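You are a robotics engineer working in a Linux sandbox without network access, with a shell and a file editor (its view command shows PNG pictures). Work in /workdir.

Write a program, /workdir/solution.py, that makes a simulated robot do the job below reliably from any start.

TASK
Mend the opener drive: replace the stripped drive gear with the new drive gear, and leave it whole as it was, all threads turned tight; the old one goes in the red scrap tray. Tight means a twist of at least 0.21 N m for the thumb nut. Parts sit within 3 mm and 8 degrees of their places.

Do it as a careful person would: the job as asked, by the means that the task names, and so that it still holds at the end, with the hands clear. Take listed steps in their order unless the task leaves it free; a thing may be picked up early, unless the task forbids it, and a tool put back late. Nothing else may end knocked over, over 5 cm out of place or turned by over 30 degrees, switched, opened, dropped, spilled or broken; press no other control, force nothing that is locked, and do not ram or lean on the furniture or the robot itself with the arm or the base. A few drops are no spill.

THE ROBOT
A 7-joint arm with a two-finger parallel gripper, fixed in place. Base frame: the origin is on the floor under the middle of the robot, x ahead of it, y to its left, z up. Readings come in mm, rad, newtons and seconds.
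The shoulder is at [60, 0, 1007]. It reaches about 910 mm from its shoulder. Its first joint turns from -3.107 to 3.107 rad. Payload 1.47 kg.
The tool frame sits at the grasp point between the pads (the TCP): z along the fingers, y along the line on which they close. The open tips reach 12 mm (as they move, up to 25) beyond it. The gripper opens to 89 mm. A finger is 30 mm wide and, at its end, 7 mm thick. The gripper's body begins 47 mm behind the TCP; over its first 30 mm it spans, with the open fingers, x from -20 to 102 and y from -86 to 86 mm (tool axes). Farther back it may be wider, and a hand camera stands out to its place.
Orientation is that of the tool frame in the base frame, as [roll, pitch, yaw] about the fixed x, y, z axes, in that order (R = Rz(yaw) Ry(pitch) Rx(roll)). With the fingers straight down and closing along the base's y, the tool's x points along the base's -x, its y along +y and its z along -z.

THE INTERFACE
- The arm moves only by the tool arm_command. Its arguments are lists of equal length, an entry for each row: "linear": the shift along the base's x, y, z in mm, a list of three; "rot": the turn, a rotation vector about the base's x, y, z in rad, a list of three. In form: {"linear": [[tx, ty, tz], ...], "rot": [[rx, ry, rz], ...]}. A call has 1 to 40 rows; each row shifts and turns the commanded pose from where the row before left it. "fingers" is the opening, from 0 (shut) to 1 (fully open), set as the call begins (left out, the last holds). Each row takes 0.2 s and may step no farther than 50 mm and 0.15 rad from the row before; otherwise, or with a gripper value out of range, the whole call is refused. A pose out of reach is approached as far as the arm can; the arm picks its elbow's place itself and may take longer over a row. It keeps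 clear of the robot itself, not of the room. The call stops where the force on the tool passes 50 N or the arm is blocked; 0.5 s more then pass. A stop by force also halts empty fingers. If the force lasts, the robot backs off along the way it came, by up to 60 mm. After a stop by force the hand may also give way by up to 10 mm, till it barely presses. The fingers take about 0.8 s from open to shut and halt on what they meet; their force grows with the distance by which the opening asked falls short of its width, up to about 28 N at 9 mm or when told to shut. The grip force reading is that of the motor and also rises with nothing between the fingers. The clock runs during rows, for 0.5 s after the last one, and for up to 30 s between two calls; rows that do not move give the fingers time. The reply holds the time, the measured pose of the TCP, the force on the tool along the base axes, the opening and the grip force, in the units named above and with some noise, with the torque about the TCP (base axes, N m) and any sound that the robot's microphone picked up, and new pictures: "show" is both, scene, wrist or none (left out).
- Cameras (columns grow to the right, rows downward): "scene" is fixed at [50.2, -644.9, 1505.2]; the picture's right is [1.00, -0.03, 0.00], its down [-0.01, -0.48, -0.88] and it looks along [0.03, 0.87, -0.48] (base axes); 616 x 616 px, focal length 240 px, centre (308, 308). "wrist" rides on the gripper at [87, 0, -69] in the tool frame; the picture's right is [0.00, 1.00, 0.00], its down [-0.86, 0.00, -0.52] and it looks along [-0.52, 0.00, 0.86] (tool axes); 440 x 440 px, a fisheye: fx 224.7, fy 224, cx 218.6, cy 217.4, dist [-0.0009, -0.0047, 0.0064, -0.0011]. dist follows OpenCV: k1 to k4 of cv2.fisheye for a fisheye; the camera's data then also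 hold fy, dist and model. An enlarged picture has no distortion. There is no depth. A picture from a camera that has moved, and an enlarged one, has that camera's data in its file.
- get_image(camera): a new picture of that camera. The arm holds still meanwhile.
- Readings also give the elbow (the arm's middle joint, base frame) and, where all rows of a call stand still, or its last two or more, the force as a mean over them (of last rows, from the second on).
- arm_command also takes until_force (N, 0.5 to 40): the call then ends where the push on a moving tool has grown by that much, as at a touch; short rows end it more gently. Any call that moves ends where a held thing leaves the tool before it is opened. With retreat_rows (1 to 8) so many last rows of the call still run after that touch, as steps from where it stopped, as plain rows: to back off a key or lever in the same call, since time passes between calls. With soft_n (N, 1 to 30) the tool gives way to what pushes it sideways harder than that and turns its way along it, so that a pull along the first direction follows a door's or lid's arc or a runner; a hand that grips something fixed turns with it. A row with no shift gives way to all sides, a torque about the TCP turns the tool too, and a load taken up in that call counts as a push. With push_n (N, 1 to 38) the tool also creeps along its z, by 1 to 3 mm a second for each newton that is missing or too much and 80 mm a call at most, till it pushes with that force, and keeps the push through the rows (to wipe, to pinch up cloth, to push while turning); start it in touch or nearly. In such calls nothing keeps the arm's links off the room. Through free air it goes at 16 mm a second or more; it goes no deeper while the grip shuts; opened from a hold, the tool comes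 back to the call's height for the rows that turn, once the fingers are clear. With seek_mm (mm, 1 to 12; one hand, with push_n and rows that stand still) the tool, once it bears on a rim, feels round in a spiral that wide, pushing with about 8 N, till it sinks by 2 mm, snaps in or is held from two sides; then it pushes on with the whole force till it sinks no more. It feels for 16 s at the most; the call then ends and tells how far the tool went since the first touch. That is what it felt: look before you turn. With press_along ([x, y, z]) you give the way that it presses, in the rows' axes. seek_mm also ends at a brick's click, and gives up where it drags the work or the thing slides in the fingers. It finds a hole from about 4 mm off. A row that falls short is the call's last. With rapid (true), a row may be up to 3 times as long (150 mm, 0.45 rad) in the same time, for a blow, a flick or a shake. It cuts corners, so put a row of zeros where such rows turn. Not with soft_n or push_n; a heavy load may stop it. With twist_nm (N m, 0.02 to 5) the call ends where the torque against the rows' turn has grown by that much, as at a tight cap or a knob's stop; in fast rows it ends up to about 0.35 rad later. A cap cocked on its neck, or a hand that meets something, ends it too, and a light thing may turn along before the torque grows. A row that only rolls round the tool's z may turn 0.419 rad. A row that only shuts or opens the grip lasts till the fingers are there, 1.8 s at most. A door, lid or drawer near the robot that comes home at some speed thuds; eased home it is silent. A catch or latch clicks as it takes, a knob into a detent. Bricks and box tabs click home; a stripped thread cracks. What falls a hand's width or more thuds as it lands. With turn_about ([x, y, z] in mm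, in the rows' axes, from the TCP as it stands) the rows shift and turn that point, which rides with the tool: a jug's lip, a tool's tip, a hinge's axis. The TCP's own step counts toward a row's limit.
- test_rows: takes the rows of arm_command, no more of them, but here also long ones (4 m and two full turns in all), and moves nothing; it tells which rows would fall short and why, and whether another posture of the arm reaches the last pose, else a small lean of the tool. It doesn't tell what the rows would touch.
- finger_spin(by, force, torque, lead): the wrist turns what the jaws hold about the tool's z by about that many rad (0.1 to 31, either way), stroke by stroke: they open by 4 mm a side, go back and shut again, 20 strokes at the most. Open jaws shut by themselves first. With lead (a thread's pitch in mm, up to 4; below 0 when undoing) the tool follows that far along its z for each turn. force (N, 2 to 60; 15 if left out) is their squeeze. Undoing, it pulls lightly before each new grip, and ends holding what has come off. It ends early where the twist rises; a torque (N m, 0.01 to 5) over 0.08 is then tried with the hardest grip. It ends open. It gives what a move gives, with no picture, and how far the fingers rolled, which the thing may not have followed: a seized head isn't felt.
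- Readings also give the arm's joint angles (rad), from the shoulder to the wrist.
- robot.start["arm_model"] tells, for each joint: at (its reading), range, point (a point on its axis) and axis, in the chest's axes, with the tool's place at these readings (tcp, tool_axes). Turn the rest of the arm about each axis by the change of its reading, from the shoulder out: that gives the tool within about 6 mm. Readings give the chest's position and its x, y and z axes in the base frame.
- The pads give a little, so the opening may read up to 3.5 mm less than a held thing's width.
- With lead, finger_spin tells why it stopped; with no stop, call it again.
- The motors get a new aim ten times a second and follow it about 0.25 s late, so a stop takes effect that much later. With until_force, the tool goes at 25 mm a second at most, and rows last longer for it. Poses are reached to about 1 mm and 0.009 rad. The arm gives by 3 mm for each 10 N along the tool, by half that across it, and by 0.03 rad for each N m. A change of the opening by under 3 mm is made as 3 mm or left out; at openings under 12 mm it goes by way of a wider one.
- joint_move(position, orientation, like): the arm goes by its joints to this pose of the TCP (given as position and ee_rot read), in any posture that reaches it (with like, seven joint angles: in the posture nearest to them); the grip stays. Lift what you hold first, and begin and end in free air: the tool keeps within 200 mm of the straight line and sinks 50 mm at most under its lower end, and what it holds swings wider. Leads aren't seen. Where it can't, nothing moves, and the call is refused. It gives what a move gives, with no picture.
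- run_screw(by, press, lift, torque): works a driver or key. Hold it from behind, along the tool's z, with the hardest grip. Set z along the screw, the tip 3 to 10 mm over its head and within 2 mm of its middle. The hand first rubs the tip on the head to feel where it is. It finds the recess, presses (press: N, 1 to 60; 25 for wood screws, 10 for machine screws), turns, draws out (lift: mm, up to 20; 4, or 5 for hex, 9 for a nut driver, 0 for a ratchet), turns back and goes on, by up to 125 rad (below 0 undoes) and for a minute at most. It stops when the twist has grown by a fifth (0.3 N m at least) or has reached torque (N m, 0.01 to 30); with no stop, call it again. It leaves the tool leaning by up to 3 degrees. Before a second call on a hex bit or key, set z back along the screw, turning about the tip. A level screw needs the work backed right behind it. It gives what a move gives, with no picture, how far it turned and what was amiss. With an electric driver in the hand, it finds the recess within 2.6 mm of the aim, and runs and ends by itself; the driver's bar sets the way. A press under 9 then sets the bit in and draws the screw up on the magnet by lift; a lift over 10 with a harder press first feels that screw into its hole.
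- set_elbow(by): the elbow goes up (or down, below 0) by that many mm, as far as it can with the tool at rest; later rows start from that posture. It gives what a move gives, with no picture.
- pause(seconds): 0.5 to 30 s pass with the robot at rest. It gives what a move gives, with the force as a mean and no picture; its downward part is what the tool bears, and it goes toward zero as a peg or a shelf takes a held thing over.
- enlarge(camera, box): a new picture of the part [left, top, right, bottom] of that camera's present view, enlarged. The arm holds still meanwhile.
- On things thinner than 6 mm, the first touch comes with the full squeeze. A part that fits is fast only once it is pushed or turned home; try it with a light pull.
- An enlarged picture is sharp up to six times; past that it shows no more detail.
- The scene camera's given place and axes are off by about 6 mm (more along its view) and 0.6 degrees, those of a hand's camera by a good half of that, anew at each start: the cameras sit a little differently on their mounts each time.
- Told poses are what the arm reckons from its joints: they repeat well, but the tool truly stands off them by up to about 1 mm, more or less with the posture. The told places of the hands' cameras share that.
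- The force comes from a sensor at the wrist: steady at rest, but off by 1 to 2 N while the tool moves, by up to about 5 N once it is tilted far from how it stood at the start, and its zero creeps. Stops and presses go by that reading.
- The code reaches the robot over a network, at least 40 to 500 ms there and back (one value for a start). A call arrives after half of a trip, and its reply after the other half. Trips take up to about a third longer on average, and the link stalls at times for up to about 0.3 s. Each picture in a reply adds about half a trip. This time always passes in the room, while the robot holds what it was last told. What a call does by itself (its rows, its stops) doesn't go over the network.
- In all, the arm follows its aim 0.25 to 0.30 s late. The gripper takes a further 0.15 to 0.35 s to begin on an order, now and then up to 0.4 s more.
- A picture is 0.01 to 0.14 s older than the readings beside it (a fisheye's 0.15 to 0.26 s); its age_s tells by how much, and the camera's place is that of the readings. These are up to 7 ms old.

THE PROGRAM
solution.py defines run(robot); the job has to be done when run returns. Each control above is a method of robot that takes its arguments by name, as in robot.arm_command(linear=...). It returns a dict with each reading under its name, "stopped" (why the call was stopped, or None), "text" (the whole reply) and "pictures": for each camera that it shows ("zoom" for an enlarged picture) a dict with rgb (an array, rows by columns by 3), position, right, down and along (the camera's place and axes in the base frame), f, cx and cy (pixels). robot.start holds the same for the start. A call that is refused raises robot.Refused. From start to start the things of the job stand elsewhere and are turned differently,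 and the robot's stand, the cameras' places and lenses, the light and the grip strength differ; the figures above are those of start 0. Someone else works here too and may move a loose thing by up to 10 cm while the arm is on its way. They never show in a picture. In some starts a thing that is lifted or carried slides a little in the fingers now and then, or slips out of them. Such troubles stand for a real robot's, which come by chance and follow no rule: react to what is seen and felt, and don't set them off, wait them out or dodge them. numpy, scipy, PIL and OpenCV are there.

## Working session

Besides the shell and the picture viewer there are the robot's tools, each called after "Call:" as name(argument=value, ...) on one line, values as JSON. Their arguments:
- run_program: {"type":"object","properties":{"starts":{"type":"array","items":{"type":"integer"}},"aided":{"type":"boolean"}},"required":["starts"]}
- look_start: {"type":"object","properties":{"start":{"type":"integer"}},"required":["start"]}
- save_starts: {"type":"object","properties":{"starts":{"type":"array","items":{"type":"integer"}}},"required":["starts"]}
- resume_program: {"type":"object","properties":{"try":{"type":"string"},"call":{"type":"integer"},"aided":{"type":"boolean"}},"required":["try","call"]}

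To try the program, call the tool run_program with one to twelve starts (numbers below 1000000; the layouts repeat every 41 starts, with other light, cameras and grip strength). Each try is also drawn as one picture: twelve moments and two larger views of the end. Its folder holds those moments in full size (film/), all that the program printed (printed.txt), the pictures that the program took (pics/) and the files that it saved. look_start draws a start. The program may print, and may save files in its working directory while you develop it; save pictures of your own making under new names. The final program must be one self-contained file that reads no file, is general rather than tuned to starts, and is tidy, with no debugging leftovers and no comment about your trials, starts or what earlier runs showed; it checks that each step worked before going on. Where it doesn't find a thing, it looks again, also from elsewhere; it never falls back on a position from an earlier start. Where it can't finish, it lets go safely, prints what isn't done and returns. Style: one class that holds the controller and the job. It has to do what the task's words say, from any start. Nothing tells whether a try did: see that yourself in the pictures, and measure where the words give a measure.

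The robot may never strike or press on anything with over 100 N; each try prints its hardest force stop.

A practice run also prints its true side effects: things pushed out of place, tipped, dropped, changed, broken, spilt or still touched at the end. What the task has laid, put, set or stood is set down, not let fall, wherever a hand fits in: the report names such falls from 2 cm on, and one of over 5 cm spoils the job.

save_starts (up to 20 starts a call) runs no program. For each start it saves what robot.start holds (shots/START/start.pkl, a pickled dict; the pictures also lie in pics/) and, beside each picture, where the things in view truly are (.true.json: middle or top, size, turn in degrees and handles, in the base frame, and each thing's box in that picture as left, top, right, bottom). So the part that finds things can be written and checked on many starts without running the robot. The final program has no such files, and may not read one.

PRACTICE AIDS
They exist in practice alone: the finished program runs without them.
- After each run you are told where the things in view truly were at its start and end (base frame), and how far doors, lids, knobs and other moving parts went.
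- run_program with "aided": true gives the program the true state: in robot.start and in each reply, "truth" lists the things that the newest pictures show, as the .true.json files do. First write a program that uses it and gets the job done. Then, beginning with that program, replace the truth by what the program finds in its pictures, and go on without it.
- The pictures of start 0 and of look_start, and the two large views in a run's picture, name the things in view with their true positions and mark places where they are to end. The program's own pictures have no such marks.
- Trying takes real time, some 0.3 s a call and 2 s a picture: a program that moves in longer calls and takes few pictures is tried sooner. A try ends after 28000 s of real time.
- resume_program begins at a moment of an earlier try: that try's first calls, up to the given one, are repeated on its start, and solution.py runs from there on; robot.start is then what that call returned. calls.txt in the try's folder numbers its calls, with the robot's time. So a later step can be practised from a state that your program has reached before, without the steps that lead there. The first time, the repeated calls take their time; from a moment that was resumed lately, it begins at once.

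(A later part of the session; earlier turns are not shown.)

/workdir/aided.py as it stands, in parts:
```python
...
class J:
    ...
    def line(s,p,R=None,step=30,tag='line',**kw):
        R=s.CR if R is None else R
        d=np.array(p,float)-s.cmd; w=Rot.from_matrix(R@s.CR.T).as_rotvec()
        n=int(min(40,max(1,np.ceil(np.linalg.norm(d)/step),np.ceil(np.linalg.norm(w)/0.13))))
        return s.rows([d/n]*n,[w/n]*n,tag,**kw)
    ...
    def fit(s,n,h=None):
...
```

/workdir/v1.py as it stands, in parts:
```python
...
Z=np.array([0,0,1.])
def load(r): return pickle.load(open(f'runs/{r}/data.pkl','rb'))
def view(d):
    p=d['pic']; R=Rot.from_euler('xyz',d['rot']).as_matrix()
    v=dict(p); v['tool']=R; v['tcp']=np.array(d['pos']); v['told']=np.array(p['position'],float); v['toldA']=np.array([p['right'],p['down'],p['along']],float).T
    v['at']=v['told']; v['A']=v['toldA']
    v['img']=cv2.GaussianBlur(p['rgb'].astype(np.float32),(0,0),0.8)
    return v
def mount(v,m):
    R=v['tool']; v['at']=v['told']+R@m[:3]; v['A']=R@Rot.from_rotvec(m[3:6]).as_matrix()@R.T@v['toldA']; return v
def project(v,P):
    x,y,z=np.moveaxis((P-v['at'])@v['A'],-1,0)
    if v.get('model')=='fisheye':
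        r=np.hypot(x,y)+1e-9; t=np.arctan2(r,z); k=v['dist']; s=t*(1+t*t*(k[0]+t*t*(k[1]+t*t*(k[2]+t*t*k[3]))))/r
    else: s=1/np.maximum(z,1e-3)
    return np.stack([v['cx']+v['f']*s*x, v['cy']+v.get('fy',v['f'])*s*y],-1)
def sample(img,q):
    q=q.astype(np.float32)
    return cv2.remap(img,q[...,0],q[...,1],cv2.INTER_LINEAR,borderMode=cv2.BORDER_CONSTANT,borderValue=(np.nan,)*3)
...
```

```bash
cd /workdir; cat >> v1.py <<'EOF'
def ring(r,z,n=48,x=0):
    a=(np.arange(n)+.5)*2*np.pi/n; N=np.stack([np.cos(a),np.sin(a),0*a],-1)
    return N*r+[x,0,z],N
def find_edges(v,P,N,feat,sign,reach):
    """P world points, N outward normals (in plane); returns pixel targets, pixel normals, strength"""
    q=project(v,P); t=project(v,P+np.cross(Z,N)*0.2)-q; o=project(v,P+N*0.2)-q
    n=np.stack([t[:,1],-t[:,0]],-1); n/=np.linalg.norm(n,axis=1,keepdims=True); n*=np.sign((n*o).sum(1))[:,None]
    s=np.arange(-reach-1.5,reach+1.51,0.5)
    F=feat(sample(v['img'],q[:,None]+s[None,:,None]*n[:,None]))
    g=(F[:,4:]-F[:,:-4]); g=np.abs(g) if sign==0 else g*sign; s=s[2:-2]
    g=np.nan_to_num(g)
    i=np.argmax((g*np.exp(-0.5*(s/reach)**2))[:,1:-1],1)+1; k=np.arange(len(i))
    a,b,c=g[k,i-1],g[k,i],g[k,i+1]
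    d=s[i]+0.5*np.clip((a-c)/(2*np.minimum(a-2*b+c,-1e-9)),-1,1)
    return q+d[:,None]*n,n,b
def bracket_outline(eye,L=63,W=18):
    P,N=[],[]
    for n,half,other in (((1,0,0),L,W),((-1,0,0),L,W),((0,1,0),W,L),((0,-1,0),W,L)):
        n=np.array(n,float); s=np.arange(-other+3,other-2,2.0)
        z=-10 if eye@n>half else 0
        P.append(n*half+s[:,None]*np.cross(Z,n)+Z*z); N.append(np.tile(n,(len(s),1)))
    return np.vstack(P),np.vstack(N)
def Rz(a): return Rot.from_euler('z',a).as_matrix()
def clear_of_stack(P,eye):
    ok=np.ones(len(P),bool)
    for z in (1,9,17,23,29):
        Q=P+(eye-P)*((z-P[:,2])/(eye[2]-P[:,2]))[:,None]; ok&=np.hypot(Q[:,0],Q[:,1])>17
    return ok
EOF
cat > t1.py <<'EOF'
from v1 import *
import sys
def calib(V,x0,verbose=False,fixz=False):
    x=np.r_[np.zeros(6),x0,0,0,0,0]   # mount, centre xyz(top of bracket), yaw, bias, tipz, pinz, tipr
    for it,reach in enumerate((25,10,4,3)):
        obs=[]
        for v in V:
            mount(v,x); R=Rz(x[9]); eye=(v['at']-x[6:9])@R
            P,N=bracket_outline(eye); k=clear_of_stack(P,eye); G=[(P[k],N[k],blue,-1,0.04,0)]
            if it>=2:
                G.append((*ring(3.75,29),light,-1,0.1,1))
            for P,N,feat,sign,thr,kind in G:
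                rr=reach*(v['f']/500 if v['f']>700 else 1)
                Pm=P+(N*x[10] if kind==0 else Z*x[11]+N*x[13])
                q,n,w=find_edges(v,Pm@R.T+x[6:9],N@R.T,feat,sign,rr); k=w>thr
                sc=np.linalg.norm(P[k]@R.T+x[6:9]-v['at'],axis=1)/v['f']
                obs.append((v,P[k],N[k],q[k],n[k],sc,kind))
        def res(x,split=False):
            R=Rz(x[9]); out=[]
            for v,P,N,q,n,sc,kind in obs:
                Pm=P+(N*x[10] if kind==0 else Z*x[11]+N*x[13])
                out.append(((project(mount(v,x),Pm@R.T+x[6:9])-q)*n).sum(1)*sc)
            if split: return out
            return np.concatenate(out+[x[:3]*0.02,x[3:6]*10,x[10:]*0.1,[(x[8]-835)*(100 if fixz else 0)]])
        x=least_squares(res,x,loss='cauchy',f_scale=(2,0.6,0.25,0.2)[it],x_scale=np.r_[1,1,1,.01,.01,.01,1,1,1,.01,1,1,1,1]).x
    if verbose:
        for o,r in zip(obs,res(x,True)): print('  ',o[0]['tag'],o[6],len(r),np.round(np.median(r),2),np.round(np.median(np.abs(r)),2))
    return x
if __name__=='__main__':
  M={}
  for r in ['018_start0','018_start2','018_start3','018_start4','018_start5','018_start6']:
    D=load(r); b=D[0]['truth']['shaft bracket']; yaw=np.radians(b['yaw']); c=np.array(b['centre']); l=c@Rz(yaw); l[:2]=np.round(l[:2]/10)*10; T=Rz(yaw)@l
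    for name,sel,fz in (('all',range(9),0),('all fixz',range(9),1),('yaw only',(0,1,4,7,8),1),('5',(0,1,3,4,7),0)):
        V=[dict(view(d),tag=d['tag']) for d in D if d['tag'] in ['cal%d'%i for i in sel]+['calz%d'%i for i in sel]]
        x=calib(V,[c[0]+2,c[1]-2,835,yaw+0.02],r=='018_start0' and name=='all',fz)
        print(r,name,'mount',np.round(x[:3],2),np.round(np.degrees(x[3:6]),2),'err',np.round(x[6:9]-T-Z*5,2),np.round(np.degrees(x[9]-yaw),2),np.round(x[10:],2))
        if name=='all': M[r]=x
  pickle.dump(M,open('mounts.pkl','wb'))
EOF
time python t1.py
```

```text
   cal0 0 133 -0.02 0.16
   cal0 1 48 -0.05 0.08
   calz0 0 65 -0.08 0.11
   calz0 1 48 -0.02 0.1
   cal1 0 121 0.03 0.15
   cal1 1 45 -0.05 0.13
   calz1 0 59 -0.01 0.08
   calz1 1 48 0.05 0.07
   cal2 0 98 -0.08 0.18
   cal2 1 32 0.01 0.09
   calz2 0 39 0.01 0.06
   calz2 1 34 0.05 0.05
   cal3 0 137 0.04 0.19
   cal3 1 48 -0.07 0.07
   calz3 0 52 0.01 0.11
   calz3 1 48 0.05 0.05
   cal4 0 133 0.24 0.32
   cal4 1 48 0.03 0.07
   calz4 0 8 0.38 0.38
   calz4 1 48 0.07 0.16
   cal5 0 134 0.05 0.16
   cal5 1 48 -0.06 0.1
   calz5 0 43 0.19 0.19
   calz5 1 48 0.02 0.13
   cal6 0 133 0.13 0.19
   cal6 1 48 -0.01 0.04
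   calz6 0 46 0.16 0.16
   calz6 1 48 0.02 0.12
   cal7 0 120 -0.11 0.15
   cal7 1 43 -0.03 0.14
   calz7 0 55 -0.18 0.18
   calz7 1 48 0.02 0.09
   cal8 0 137 -0.02 0.23
   cal8 1 48 -0.0 0.06
   calz8 0 70 -0.06 0.13
   calz8 1 48 0.03 0.1
018_start0 all mount [ 5.67 -1.02 -3.29] [ 0.18 -0.13 -0.38] err [ 1.05 -0.75  0.83] 0.1 [-0.07 -1.95  0.    0.37]
018_start0 all fixz mount [ 5.32 -0.84 -2.92] [ 0.19  0.01 -0.28] err [ 1.   -0.72  0.  ] 0.01 [-0.06 -1.61  0.    0.37]
018_start0 yaw only mount [ 5.04 -0.04 -2.66] [0.16 0.09 0.26] err [ 0.93 -0.65  0.  ] -0.51 [-0.06 -1.82  0.    0.36]
018_start0 5 mount [ 5.38  0.4  -3.  ] [0.04 0.01 0.69] err [ 1.   -0.61  0.26] -1.01 [-0.06 -1.79  0.    0.37]
018_start2 all mount [ 0.88  3.68 -2.9 ] [-0.21 -0.23 -0.3 ] err [1.23 0.11 0.07] -0.09 [-0.07 -1.72  0.    0.35]
018_start2 all fixz mount [ 0.87  3.67 -2.86] [-0.21 -0.23 -0.3 ] err [1.23 0.11 0.  ] -0.08 [-0.07 -1.7   0.    0.35]
018_start2 yaw only mount [ 0.71  4.62 -3.33] [-0.17 -0.12  0.27] err [1.17 0.16 0.  ] -0.65 [-0.02 -1.55  0.    0.34]
018_start2 5 mount [ 0.76  2.19 -3.27] [-0.14 -0.1  -1.38] err [ 1.13  0.17 -0.08] 0.96 [-0.02 -1.51  0.    0.34]
018_start3 all mount [4.63 2.33 1.57] [ 0.21 -0.4   0.04] err [-0.29 -0.32  0.99] -0.25 [-0.07 -1.5   0.    0.35]
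018_start3 all fixz mount [4.63 2.32 1.57] [ 0.2  -0.41  0.04] err [-0.29 -0.32  0.99] -0.24 [-0.07 -1.5   0.    0.35]
018_start3 yaw only mount [4.85 2.67 1.88] [ 0.27 -0.39  0.12] err [-0.35 -0.36 -0.  ] -0.32 [ 0.04 -1.25 -0.    0.36]
018_start3 5 mount [4.75 5.16 1.22] [ 0.33 -0.41  1.62] err [-0.37 -0.39  0.84] -1.83 [ 0.05 -1.32  0.    0.36]
018_start4 all mount [ 4.13 -0.55 -2.74] [-0.28  0.35 -0.12] err [-0.44 -0.29  0.75] -0.03 [-0.13 -1.8   0.    0.32]
018_start4 all fixz mount [ 4.05 -0.74 -2.26] [-0.29  0.39 -0.22] err [-0.45 -0.32  0.  ] 0.07 [-0.1  -1.63  0.    0.33]
018_start4 yaw only mount [ 4.07 -0.04 -2.37] [-0.27  0.42  0.21] err [-0.47 -0.25  0.  ] -0.36 [-0.09 -1.64  0.    0.31]
018_start4 5 mount [ 4.4  -4.95 -3.69] [-0.47  0.37 -2.62] err [-0.41 -0.19  1.06] 2.4 [ 0.03 -1.65 -0.    0.33]
018_start5 all mount [-3.73 -1.46  1.02] [ 0.16  0.16 -0.32] err [0.28 0.38 1.19] 0.32 [-0.1  -1.57  0.    0.3 ]
018_start5 all fixz mount [-3.73 -1.46  1.02] [ 0.16  0.16 -0.32] err [0.28 0.39 1.19] 0.32 [-0.1  -1.57  0.    0.31]
018_start5 yaw only mount [-3.47 -0.79  1.79] [0.17 0.17 0.18] err [0.23 0.43 0.  ] -0.15 [-0.02 -1.52  0.    0.32]
018_start5 5 mount [-3.36 -1.54  0.75] [ 0.09  0.15 -0.24] err [0.26 0.48 0.98] 0.22 [ 0.01 -1.54  0.    0.33]
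018_start6 all mount [ 1.66  1.71 -0.39] [ 0.14 -0.61 -0.05] err [-0.22 -0.61  0.7 ] -0.09 [-0.01 -1.88  0.    0.37]
018_start6 all fixz mount [1.53 1.57 0.07] [ 0.12 -0.55 -0.1 ] err [-0.26 -0.59  0.  ] -0.05 [ 0.02 -1.7   0.    0.37]
018_start6 yaw only mount [1.75 0.35 0.88] [ 0.13 -0.73 -0.95] err [-0.15 -0.72 -0.  ] 0.83 [-0.04 -2.14  0.    0.36]
018_start6 5 mount [2.19 3.35 0.1 ] [ 0.09 -0.85  1.08] err [-0.1  -0.69  0.79] -1.23 [-0.01 -2.27  0.    0.37]
real	0m10.911s
user	0m20.704s
sys	0m0.366s
```

```bash
cd /workdir; cat >> v1.py <<'EOF'
def ortho(v,c,half,res,R=np.eye(3)):
    s=np.arange(-half,half+res/2,res); X,Y=np.meshgrid(s,s)
    P=c+X[...,None]*R[:,0]+Y[...,None]*R[:,1]
    return sample(v['img'],project(v,P)),P
NAMES={'nut':'thumb nut','limit':'limit gear','bracket':'shaft bracket','bush':'bronze bushing','old':'stripped drive gear','new':'new drive gear','tray':'red scrap tray'}
EOF
cat > t2.py <<'EOF'
from v1 import *
M=pickle.load(open('mounts.pkl','rb')); ims=[]
for r in ('018_start3','018_start5'):
  D=load(r); x=M[r]
  for tag,n,H,half in (('pick_nut_lo','nut',12,20),('pick_limit_lo','limit',16,20),('pick_bush_lo','bush',14,20),('pick_new_lo','new',36,40),('pick_new_lo','new',22,40),('pick_bracket_lo','bracket',10,60)):
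    d=[d for d in D if d['tag']==tag][-1]; v=mount(view(d),x); c=np.array(d['truth'][NAMES[n]]['centre']); c[2]=x[8]-95.5+H
    im,P=ortho(v,c,half,half/290); im=np.nan_to_num(im); im=(255*(im/im.max())**0.7).astype(np.uint8)[:,:,::-1].copy()
    for k in range(-half,half+1,5):
        p=int(290+k*290/half); cv2.line(im,(p,286),(p,294),(0,0,255),1); cv2.line(im,(286,p),(294,p),(0,0,255),1)
    cv2.putText(im,f'{n} {H}',(4,14),0,0.5,(0,255,255),1); ims.append(im[:580,:580])
cv2.imwrite('a.png',np.vstack([np.hstack(ims[i:i+3]) for i in (0,3)]))
EOF
python t2.py
```

```text
(no output)
```

View /workdir/a.png

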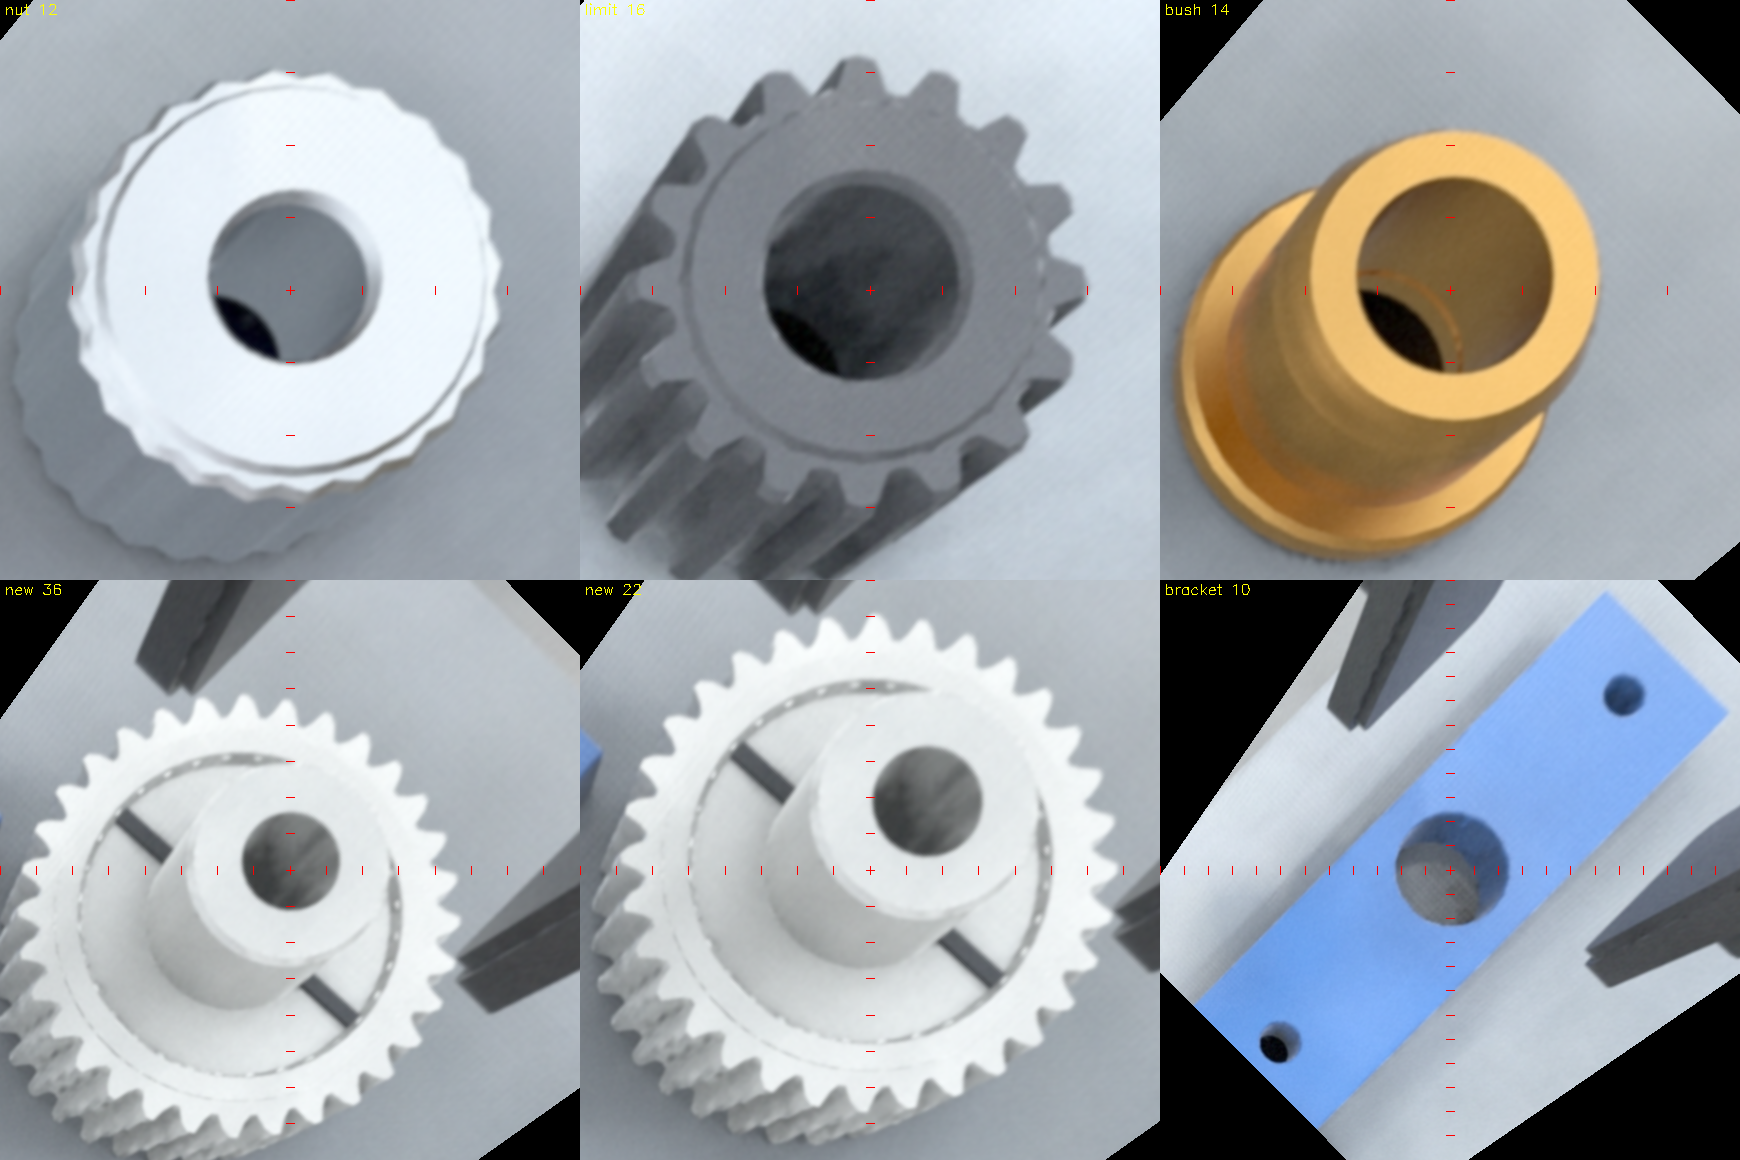

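```bash
cd /workdir; cat > t3.py <<'EOF'
from v1 import *
M=pickle.load(open('mounts.pkl','rb'))
# polar unwrap for teeth counts
D=load('018_start3'); x=M['018_start3']; out=[]
for tag,n,H,r0,r1 in (('pick_nut_lo','nut',11.5,11,17),('pick_limit_lo','limit',16,11,17),('pick_new_lo','new',22,22,36),('parked_old','old',26,22,36)):
    d=[d for d in D if d['tag']==tag][-1]; v=mount(view(d),x); c=np.array(d['truth'][NAMES[n]]['centre']); c[2]=x[8]-95.5+H
    c[:2]+={'nut':(0.2,-0.7),'limit':(-0.3,-1),'new':(0,-1),'old':(0,0)}[n]
    a=np.linspace(0,2*np.pi,1440,endpoint=False); r=np.linspace(r0,r1,120)
    P=c+r[:,None,None]*np.stack([np.cos(a),np.sin(a),0*a],-1)
    im=np.nan_to_num(sample(v['img'],project(v,P))); g=im.mean(-1)
    rr={'nut':14.7,'limit':14.8,'new':32,'old':32}[n]; i=np.argmin(abs(r-rr)); f=np.abs(np.fft.rfft(g[i])); print(n,np.argsort(-f[8:60])[:3]+8)
    out.append((255*(im/im.max())**0.7).astype(np.uint8)[:,:,::-1])
cv2.imwrite('a.png',np.vstack(out))
EOF
python t3.py; grep -h HAND runs/018_start*/printed.txt | awk '{print}' | grep -v 'tilt 0 ' | head -40
```

```text
nut [24 26 25]
limit [15 14 12]
new [32 31 33]
old [32 33 31]
HAND lift_nut nut [-0.7  0.4 21. ] tilt 1 yaw -165 w 28.8 truth [489.0, 502.0, 884.0]
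HAND over_nut nut [-1.1 -0.1 20.8] tilt 1 yaw -165 w 28.8 truth [368.0, 465.0, 884.0]
HAND low_nut nut [-0.6  0.2 20.9] tilt 1 yaw -165 w 28.8 truth [368.0, 466.0, 755.0]
HAND lift_nut nut [ 0.3 -0.2 22.1] tilt 5 yaw 28 w 30.1 truth [417.0, 431.0, 883.0]
HAND over_nut nut [-0.3 -1.1 21.5] tilt 5 yaw 28 w 30.1 truth [296.0, 394.0, 884.0]
HAND low_nut nut [ -0.3  -1.6 -37.2] tilt 5 yaw 28 w 0.0 truth [296.0, 394.0, 884.0]
HAND low_bracket bracket [ 0.1  0.9 21. ] tilt 3 yaw 0 w 36.1 truth [419.0, 248.0, 758.0]
HAND grip_bracket bracket [-0.   0.3 20.7] tilt 7 yaw 0 w 36.1 truth [417.0, 247.0, 753.0]
HAND lift_bracket bracket [-0.6  0.  20.4] tilt 7 yaw 0 w 36.1 truth [417.0, 247.0, 879.0]
HAND hover_bracket bracket [-0.5 -0.4 20.9] tilt 7 yaw 0 w 36.1 truth [453.0, 395.0, 878.0]
HAND in_bracket bracket [ 0.4  0.1 20.8] tilt 2 yaw 0 w 36.1 truth [453.0, 397.0, 831.0]
HAND lift_nut nut [-0.4  0.1 21.6] tilt 2 yaw -175 w 30.1 truth [488.0, 502.0, 884.0]
HAND over_nut nut [-0.5  0.3 21.5] tilt 2 yaw -175 w 30.1 truth [389.0, 445.0, 884.0]
HAND low_nut nut [-0.2  0.5 21. ] tilt 2 yaw -175 w 30.1 truth [389.0, 446.0, 756.0]
HAND grip_new new [ 0.1  0.1 32.5] tilt 3 yaw 34 w 27.6 truth [578.0, 375.0, 759.0]
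HAND lift_new new [-0.6 -0.7 31.8] tilt 3 yaw 34 w 27.6 truth [578.0, 374.0, 889.0]
HAND hover_new new [-0.3 -0.5 31.4] tilt 3 yaw 34 w 27.6 truth [488.0, 502.0, 890.0]
HAND in_new new [-0.2 -0.3 32.4] tilt 2 yaw 34 w 27.3 truth [488.0, 502.0, 804.0]
```

View /workdir/a.png

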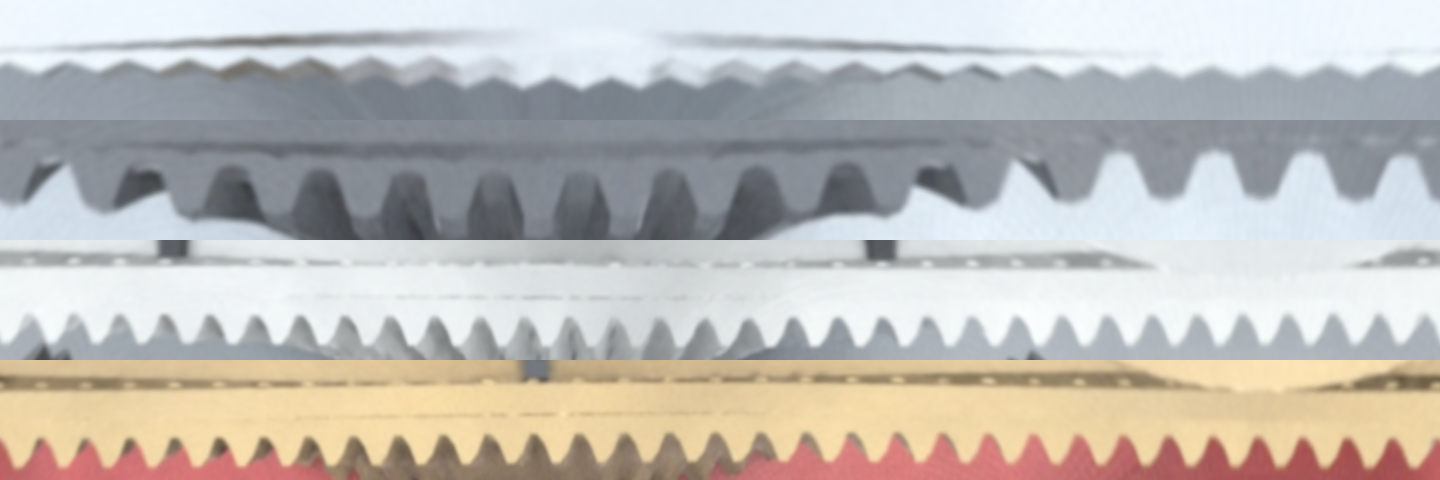

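```bash
cd /workdir; cat > vis.py <<'EOF'
from types import SimpleNamespace as Record

import cv2
import numpy as np
from scipy.optimize import least_squares
from scipy.spatial.transform import Rotation

X, Y, Z = np.eye(3)
TAU = 2 * np.pi


# ---------------------------------------------------------------- geometry

def wrap(angle, period=TAU):
    return (angle + period / 2) % period - period / 2


def turned(vector):
    """The rotation matrix of a rotation vector."""
    return Rotation.from_rotvec(vector).as_matrix()


def level(angle):
    """The level unit vector(s) at that bearing."""
    return np.stack([np.cos(angle), np.sin(angle), np.zeros_like(angle)], -1)


def grid(*axes):
    return np.stack(np.meshgrid(*axes, indexing='ij'), -1).reshape(-1, len(axes))


def span(half, step):
    return np.arange(-half, half + step / 2, step)


def tip_reach(opening):
    """How far the finger tips stand out beyond the TCP at an opening."""
    return np.interp(opening, [0, 18, 30, 44, 60, 76, 89], [24.1, 25.2, 24.7, 23.4, 21.1, 16.9, 12.4])


# ---------------------------------------------------------------- shapes
# A shape is a list of outlines in the frame of a thing (origin under its middle). Each tells
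# in which colour channel it shows, and whether that rises (+) or falls (-) outward, by how much.

def outline(points, normals, channel, step, gap, wall=0.0, signed=True):
    return Record(points=points, normals=normals, channel=channel, step=step, gap=gap, wall=wall, signed=signed)


def circle(radius, z, channel, step, gap, x=0.0, count=24, **more):
    normals = level((np.arange(count) + 0.5) * TAU / count)
    return outline(normals * radius + [x, 0, z], normals, channel, step, gap, **more)


def toothed(radius, depth, teeth, z, channel, step, **more):
    angle = np.arange(4 * teeth) * TAU / (4 * teeth)
    wave, slope = np.cos(teeth * angle), np.sin(teeth * angle)
    normals = level(angle) + level(angle + TAU / 4) * (slope * depth * teeth / radius)[:, None]
    normals /= np.linalg.norm(normals, axis=1, keepdims=True)
    return outline(level(angle) * (radius + depth * wave)[:, None] + Z * z, normals, channel, step, 0.45, **more)


def oblong(length, width, z, channel, step, gap, pitch, **more):
    points, normals = [], []
    for normal, out, along in ((X, length, width), (-X, length, width), (Y, width, length), (-Y, width, length)):
        for s in span(pitch * ((along / 2 - 4) // pitch), pitch):
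            points.append(normal * out / 2 + np.cross(Z, normal) * s + Z * z)
            normals.append(normal)
    return outline(np.array(points), np.array(normals), channel, step, gap, **more)


def drive_gear(channel, hue, tint):
    return Record(
        height=36, radius=34, teeth=32, period=None, stride=2.5, tint=[('warm', 27, 22, hue, tint)],
        rough=[circle(6.75, 36, 'light', 0.3, 2.5), circle(32, 22, channel, -0.1, 4.5, signed=channel == 'light'),
               circle(6.75, 36, 'light', 0.3, 2.5)],
        exact=[circle(6.75, 36, 'light', 0.2, 0.6, count=60), toothed(32.1, 1.9, 32, 22, 'light', -0.1)])


SHAPES = {
    'nut': Record(
        height=12, radius=15, teeth=24, period=None, stride=2, tint=[('warm', 10, 12, -0.03, 0.15)],
        rough=[circle(5.8, 12, 'light', 0.25, 2), circle(14.7, 11.5, 'light', 0.08, 2, signed=False)],
        exact=[circle(6.0, 12, 'light', 0.15, 0.6, count=60), toothed(14.65, 0.35, 24, 11.5, 'light', 0.08, signed=False)]),
    'limit': Record(
        height=16, radius=16, teeth=15, period=None, stride=2, tint=[('warm', 10, 16, -0.03, 0.15)],
        rough=[circle(7, 16, 'light', 0.1, 2.5), circle(14.8, 16, 'light', 0.4, 3, wall=16)],
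        exact=[circle(7.1, 16, 'light', 0.08, 0.6, count=60), toothed(14.7, 1.3, 15, 15.6, 'light', 0.1, signed=False)]),
    'bush': Record(
        height=14, radius=14, teeth=0, period=None, stride=1.5, tint=[('warm', 8.4, 14, 0.55, 0.25)],
        rough=[circle(6.75, 14, 'light', 0.2, 1.6), circle(10.3, 14, 'light', 0.1, 1.6, signed=False)],
        exact=[circle(6.75, 14, 'light', 0.15, 0.6, count=60), circle(10, 14, 'light', -0.1, 0.5, count=60)]),
    'new': drive_gear('light', 0.0, 0.15),
    'old': drive_gear('red', 0.42, 0.2),
    'bracket': Record(
        height=10, radius=65, teeth=0, period=TAU / 2, stride=4, tint=[('warm', 15, 10, -0.45, 0.25)],
        rough=[oblong(126, 36, 10, 'warm', 0.2, 6, 9, wall=10)],
        exact=[oblong(126, 36, 10, 'warm', 0.1, 0.8, 2, wall=10), circle(11.75, 10, 'light', 0.1, 0.6, count=40, signed=False)]
        + [circle(4.25, 10, 'light', 0.1, 0.6, x=x, signed=False) for x in (-50, 50)]),
    'tray': Record(
        height=30, radius=90, teeth=0, period=TAU / 4, stride=6, tint=[('red', 50, 4, 0.55, 0.3)],
        rough=[oblong(130, 130, 30, 'red', -0.2, 9, 14, wall=30)],
        exact=[oblong(130, 130, 30, 'red', -0.1, 1.5, 6, wall=30)]),
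}


# ---------------------------------------------------------------- pictures

def project(view, points):
    """Pixel places of points that are given in the base frame."""
    x, y, z = np.moveaxis((points - view.eye) @ view.axes, -1, 0)
    lens = view.lens
    if lens.get('model') == 'fisheye':
        r = np.hypot(x, y) + 1e-9
        t = np.arctan2(r, z)
        scale = t * np.polyval([*lens['dist'][::-1], 1], t * t) / r
    else:
        scale = 1 / np.maximum(z, 1e-3)
    return np.stack([lens['cx'] + lens['f'] * scale * x, lens['cy'] + lens.get('fy', lens['f']) * scale * y], -1)


def remount(view, mount):
    """Corrects the told place of the hand's camera by a shift and a turn in the tool's axes."""
    lens = view.lens
    view.eye = lens['position'] + view.tool @ mount[:3]
    view.axes = turned(view.tool @ mount[3:6]) @ np.array([lens['right'], lens['down'], lens['along']]).T
    return view


def make_view(picture, tcp, tool, mount, opening=None):
    """A picture as colour channels that light hardly changes; the gripper is blanked out."""
    view = remount(Record(lens=picture, tcp=tcp, tool=tool), mount)
    rgb = cv2.GaussianBlur(picture['rgb'].astype(np.float32), (0, 0), 0.8)
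    if opening is not None:
        mask = np.zeros(rgb.shape[:2], np.uint8)
        y, tip = opening / 2, tip_reach(opening)
        finger = [(y, tip), (y + 9, tip), (y + 22, -10), (72, -36), (y, -47)]
        solids = [[(x, side * y, z) for x in (-15, 16) for y, z in finger] for side in (-1, 1)]
        for corners in solids + [grid((-25, 35), span(100, 25), (-44, -75))]:
            cv2.fillConvexPoly(mask, cv2.convexHull(project(view, np.array(corners) @ tool.T + tcp).astype(np.int32)), 1)
        if picture.get('model') == 'fisheye':
            rows, columns = np.indices(mask.shape)
            mask[np.hypot(columns - picture['cx'], rows - picture['cy']) > 1.05 * picture['f']] = 1
        rgb[mask > 0] = np.nan
    r, g, b = np.moveaxis(rgb, -1, 0)
    view.channels = {'light': np.log((r + g + b) / 3 + 15), 'warm': (r - b) / (r + b + 20), 'red': (r - g) / (r + g + 20)}
    return view


def read(view, channel, pixels):
    """The channel's values at these pixels, NaN where the picture shows nothing."""
    flat = pixels.reshape(-1, 2).astype(np.float32)
    rows = np.resize(flat, (len(flat) // 1024 + 1, 1024, 2))
    values = cv2.remap(view.channels[channel], rows, None, cv2.INTER_LINEAR, borderValue=np.nan)
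    return values.ravel()[:len(flat)].reshape(pixels.shape[:-1])


def placed(view, line, origins, axes):
    """An outline's points and normals for one or many poses. A wall that faces the camera shows its foot."""
    across = np.swapaxes(axes, -1, -2)
    points, normals = line.points @ across + origins[..., None, :], line.normals @ across
    if line.wall:
        facing = ((view.eye - points) * normals).sum(-1, keepdims=True) > 0
        points = points - facing * line.wall * across[..., 2:, :]
    return points, normals


def seen_mean(values):
    """The mean over the last axis, which counts for less where under half of the values are seen."""
    return np.nansum(values, -1) / np.maximum(np.isfinite(values).sum(-1), values.shape[-1] / 2)


def likeness(view, lines, origins, axes, tints=()):
    """How well the outlines and colours show at each of many poses, from 0 to 1."""
    scores = []
    for line in lines:
        points, normals = placed(view, line, origins, axes)
        inner, outer = (read(view, line.channel, project(view, points + s * line.gap * normals)) for s in (-1, 1))
        rise = np.tanh((outer - inner) / line.step)
        scores.append(seen_mean(rise if line.signed else np.abs(rise)))
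    score = np.prod(np.clip(scores, 0, 1), 0) ** (1 / len(lines))
    for channel, radius, z, value, tolerance in tints:
        points, _ = placed(view, circle(radius, z, channel, 0, 0, count=10), origins, axes)
        score = score * seen_mean(1 / (1 + ((read(view, channel, project(view, points)) - value) / tolerance) ** 6))
    return score


def find_edges(view, line, origin, axes, reach):
    """Looks up to reach mm to both sides of an outline for its edge. Gives the points (in the thing's
    frame) whose edge shows, the edge's pixels, its normals in mm per pixel, and how many points are in view."""
    points, normals = placed(view, line, origin, axes)
    pixels = project(view, points)
    along = project(view, points + 0.1 * np.cross(axes[:, 2], normals)) - pixels
    across = along[:, ::-1] * [1, -1] / np.linalg.norm(along, axis=1, keepdims=True)
    across *= np.sign((across * (project(view, points + 0.1 * normals) - pixels)).sum(1, keepdims=True))
    size = np.linalg.norm(points - view.eye, axis=1).mean() / view.lens['f']
    half = np.ceil(max(reach / size, 1.5))
    offsets = span(half + 2, 0.5)
    profile = read(view, line.channel, pixels[:, None] + offsets[:, None] * across[:, None])
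    rise = (profile[:, 6:] - profile[:, :-6]) / line.step
    visible = np.isfinite(rise).all(1)
    rise, offsets = np.nan_to_num(rise if line.signed else np.abs(rise)), offsets[3:-3]
    best = np.argmax((rise * np.exp(-0.5 * (offsets / half) ** 2))[:, 1:-1], 1) + 1
    a, b, c = (rise[np.arange(len(best)), best + k] for k in (-1, 0, 1))
    shift = offsets[best] + 0.25 * np.clip((a - c) / np.minimum(a - 2 * b + c, -1e-9), -2, 2)
    good = visible & (b > 0.4) & (b >= a) & (b >= c)
    return Record(view=view, points=((points - origin) @ axes)[good], pixels=(pixels + shift[:, None] * across)[good],
                  across=across[good] * size, visible=visible.sum())


def misfit(edges, origin, axes):
    """How far, in mm, the found edges lie from where this pose would put them."""
    return ((project(edges.view, edges.points @ axes.T + origin) - edges.pixels) * edges.across).sum(1)


def fit_shape(views, shape, pose_of, guess, slack):
    """Fits a shape's edges. pose_of(values) gives origin and axes; the last value is the turn about the thing's
    own z, and slack tells how far each may be from the guess. Gives the values and the share of edges that fit."""
    values = np.array(guess, float)
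    for stage, reach in enumerate((1.2 * shape.stride, 0.6 * shape.stride, 0.8, 0.6)):
        lines = shape.exact[:1] if stage < 2 and shape.teeth else shape.exact
        if stage == 2 and shape.teeth:
            origin, axes = pose_of(values)
            turns = np.arange(12) * TAU / shape.teeth / 12
            tried = axes @ turned(np.outer(turns, Z))
            values[-1] += turns[np.argmax(sum(likeness(view, lines[1:], origin, tried) for view in views))]
        found = [find_edges(view, line, *pose_of(values), reach) for view in views for line in lines]
        centre = np.append(guess[:-1], values[-1])

        def residuals(trial):
            pose = pose_of(trial)
            return np.concatenate([misfit(edges, *pose) for edges in found] + [0.2 * (trial - centre) / slack])

        values = least_squares(residuals, values, loss='cauchy', f_scale=reach / 4, x_scale=slack).x
    fitting = sum((np.abs(misfit(edges, *pose_of(values))) < 0.3).sum() for edges in found)
    visible = sum(edges.visible for edges in found)
    return values, fitting / max(visible, 0.4 * len(views) * sum(len(line.points) for line in shape.exact))


def search(view, shape, centre, half):
    """The likeliest places [(score, foot, yaw), ...] of a shape that stands at the centre's height, near it."""
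    feet = centre + grid(span(half, shape.stride), span(half, shape.stride), [0])
    feet = feet[np.isfinite(read(view, 'light', project(view, feet + Z * shape.height)))]
    for channel, radius, z, value, tolerance in shape.tint:
        ring = level(np.arange(3) * TAU / 3) * radius + Z * z
        feet = feet[(np.abs(read(view, channel, project(view, feet[:, None] + ring)) - value) < 1.3 * tolerance).sum(1) >= 2]
    if not len(feet):
        return []
    yaws = np.arange(0, shape.period, 0.1) if shape.period else [0.0]
    scores = np.array([likeness(view, shape.rough, feet, turned(Z * yaw), shape.tint) for yaw in yaws])
    best, places = scores.max(0), []
    while len(places) < 3 and best.max() > 0:
        k = np.argmax(best)
        places.append((best[k], feet[k], yaws[np.argmax(scores[:, k])]))
        best[np.linalg.norm(feet - feet[k], axis=1) < shape.radius] = 0
    return places
EOF
cat > dv.py <<'EOF'
import pickle,time,re,sys
from vis import *
np.set_printoptions(precision=2,suppress=True,linewidth=200)
NAMES={'nut':'thumb nut','limit':'limit gear','bracket':'shaft bracket','bush':'bronze bushing','old':'stripped drive gear','new':'new drive gear','tray':'red scrap tray'}
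M=pickle.load(open('mounts.pkl','rb'))
def load(r): return pickle.load(open(f'runs/{r}/data.pkl','rb'))
def mk(d,x): return make_view(d['pic'],np.array(d['pos']),Rotation.from_euler('xyz',d['rot']).as_matrix(),x,d['w'])
def draw(v,lines=(),pose=None,text=''):
    im=v.lens['rgb'][:,:,::-1].copy(); m=np.isnan(v.channels['light']); im[m]=im[m]*0.6+np.array([0,60,0])
    for l in lines:
        for q in project(v,placed(v,l,*pose)[0]):
            if abs(q).max()<5000: cv2.circle(im,(int(q[0]*16),int(q[1]*16)),16,(0,0,255),-1,cv2.LINE_AA,4)
    cv2.putText(im,text,(4,14),0,0.45,(0,255,255),1); return cv2.resize(im,(440,440))
def sheet(ims,n=4,out='a.png'):
    ims=list(ims)
    while len(ims)%n: ims.append(np.zeros_like(ims[0]))
    im=np.vstack([np.hstack(ims[i:i+n]) for i in range(0,len(ims),n)])
    if im.shape[1]>1800: im=cv2.resize(im,None,fx=1800/im.shape[1],fy=1800/im.shape[1],interpolation=cv2.INTER_AREA)
    cv2.imwrite(out,im)
EOF
cat > t4.py <<'EOF'
from dv import *
import collections
S=collections.defaultdict(lambda:([],[]))
for r in M:
    D=load(r); x=M[r]; zb=x[8]-95.5
    for d in D:
        if not re.fullmatch('pick_.*_hiz?|ov0|svz?[0-3]',d['tag']): continue
        v=mk(d,x); kind='full' if 'model' in d['pic'] else 'zoom'
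        for n,sh in SHAPES.items():
            t=d['truth'][NAMES[n]]; c=np.array(t['centre']); foot=t['foot_top_z'][0]
            if foot>745 or (n in('tray','old') and not d['tag'].startswith(('ov','sv','pick_bush'))): continue
            if n not in d['tag'] and n not in('tray','old') and d['tag'][:2] not in('ov','sv'): continue
            ring=c+level(np.arange(8)*TAU/8)*sh.radius*0.8
            if not np.isfinite(read(v,'light',project(v,ring))).all(): continue
            t0=time.time(); P=search(v,sh,np.array([c[0]+0.7,c[1]+0.6,zb+foot-740]),200); dt=time.time()-t0
            tp=[p for p in P if np.linalg.norm((p[1]-c)[:2])<3*sh.stride]; fp=[p for p in P if np.linalg.norm((p[1]-c)[:2])>=3*sh.stride]
            a=tp[0][0] if tp else 0; b=fp[0][0] if fp else 0
            S[n,kind][0].append(a); S[n,kind][1].append(b)
            if a<b+0.1 or a<0.5: print(r,d['tag'],n,round(a,2),round(b,2),(fp[0][1]-x[6:9])@turned(Z*x[9]) if fp else '',round(dt,1))
for k,(a,b) in sorted(S.items()): print(k,len(a),'true',np.percentile(a,[0,10,50]),'false',np.percentile(b,[50,90,100]))
EOF
time python t4.py
```

```text
Traceback (most recent call last):
  File "/workdir/t4.py", line 10, in <module>
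    t=d['truth'][NAMES[n]]; c=np.array(t['centre']); foot=t['foot_top_z'][0]
      ~~~~~~~~~~^^^^^^^^^^
KeyError: 'bronze bushing'

real	0m0.562s
user	0m0.575s
sys	0m0.136s
```

```bash
cd /workdir; sed -i "s/            t=d\['truth'\]\[NAMES\[n\]\]; c=/            if NAMES[n] not in d['truth']: continue\n            t=d['truth'][NAMES[n]]; c=/" t4.py; time python t4.py
```

```text
018_start4 pick_bush_hi bush 0.82 0.82 [-126.8  -10.3  -95.5] 0.1
018_start5 pick_bush_hi old 0.47 0.48 [-243.22   25.12  -91.5 ] 0.0
('bracket', 'full') 5 true [0.9  0.91 0.91] false [0.2  0.22 0.22]
('bracket', 'zoom') 5 true [0.91 0.91 0.91] false [0.22 0.25 0.26]
('bush', 'full') 5 true [0.76 0.76 0.79] false [0.3  0.75 0.82]
('bush', 'zoom') 5 true [0.88 0.9  0.94] false [0.36 0.48 0.55]
('limit', 'full') 6 true [0.84 0.85 0.87] false [0.55 0.62 0.66]
('limit', 'zoom') 6 true [0.87 0.88 0.89] false [0.57 0.64 0.65]
('new', 'full') 27 true [0.97 0.98 0.99] false [0.46 0.55 0.62]
('new', 'zoom') 21 true [0.99 0.99 1.  ] false [0.41 0.53 0.55]
('nut', 'full') 6 true [1. 1. 1.] false [0.69 0.76 0.76]
('nut', 'zoom') 6 true [1. 1. 1.] false [0.69 0.7  0.7 ]
('old', 'full') 2 true [0.47 0.51 0.65] false [0.53 0.56 0.57]
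('tray', 'full') 8 true [0.84 0.89 0.93] false [0.05 0.1  0.13]
('tray', 'zoom') 6 true [0.91 0.92 0.94] false [0.06 0.09 0.1 ]
real	0m14.850s
user	0m13.431s
sys	0m1.473s
```

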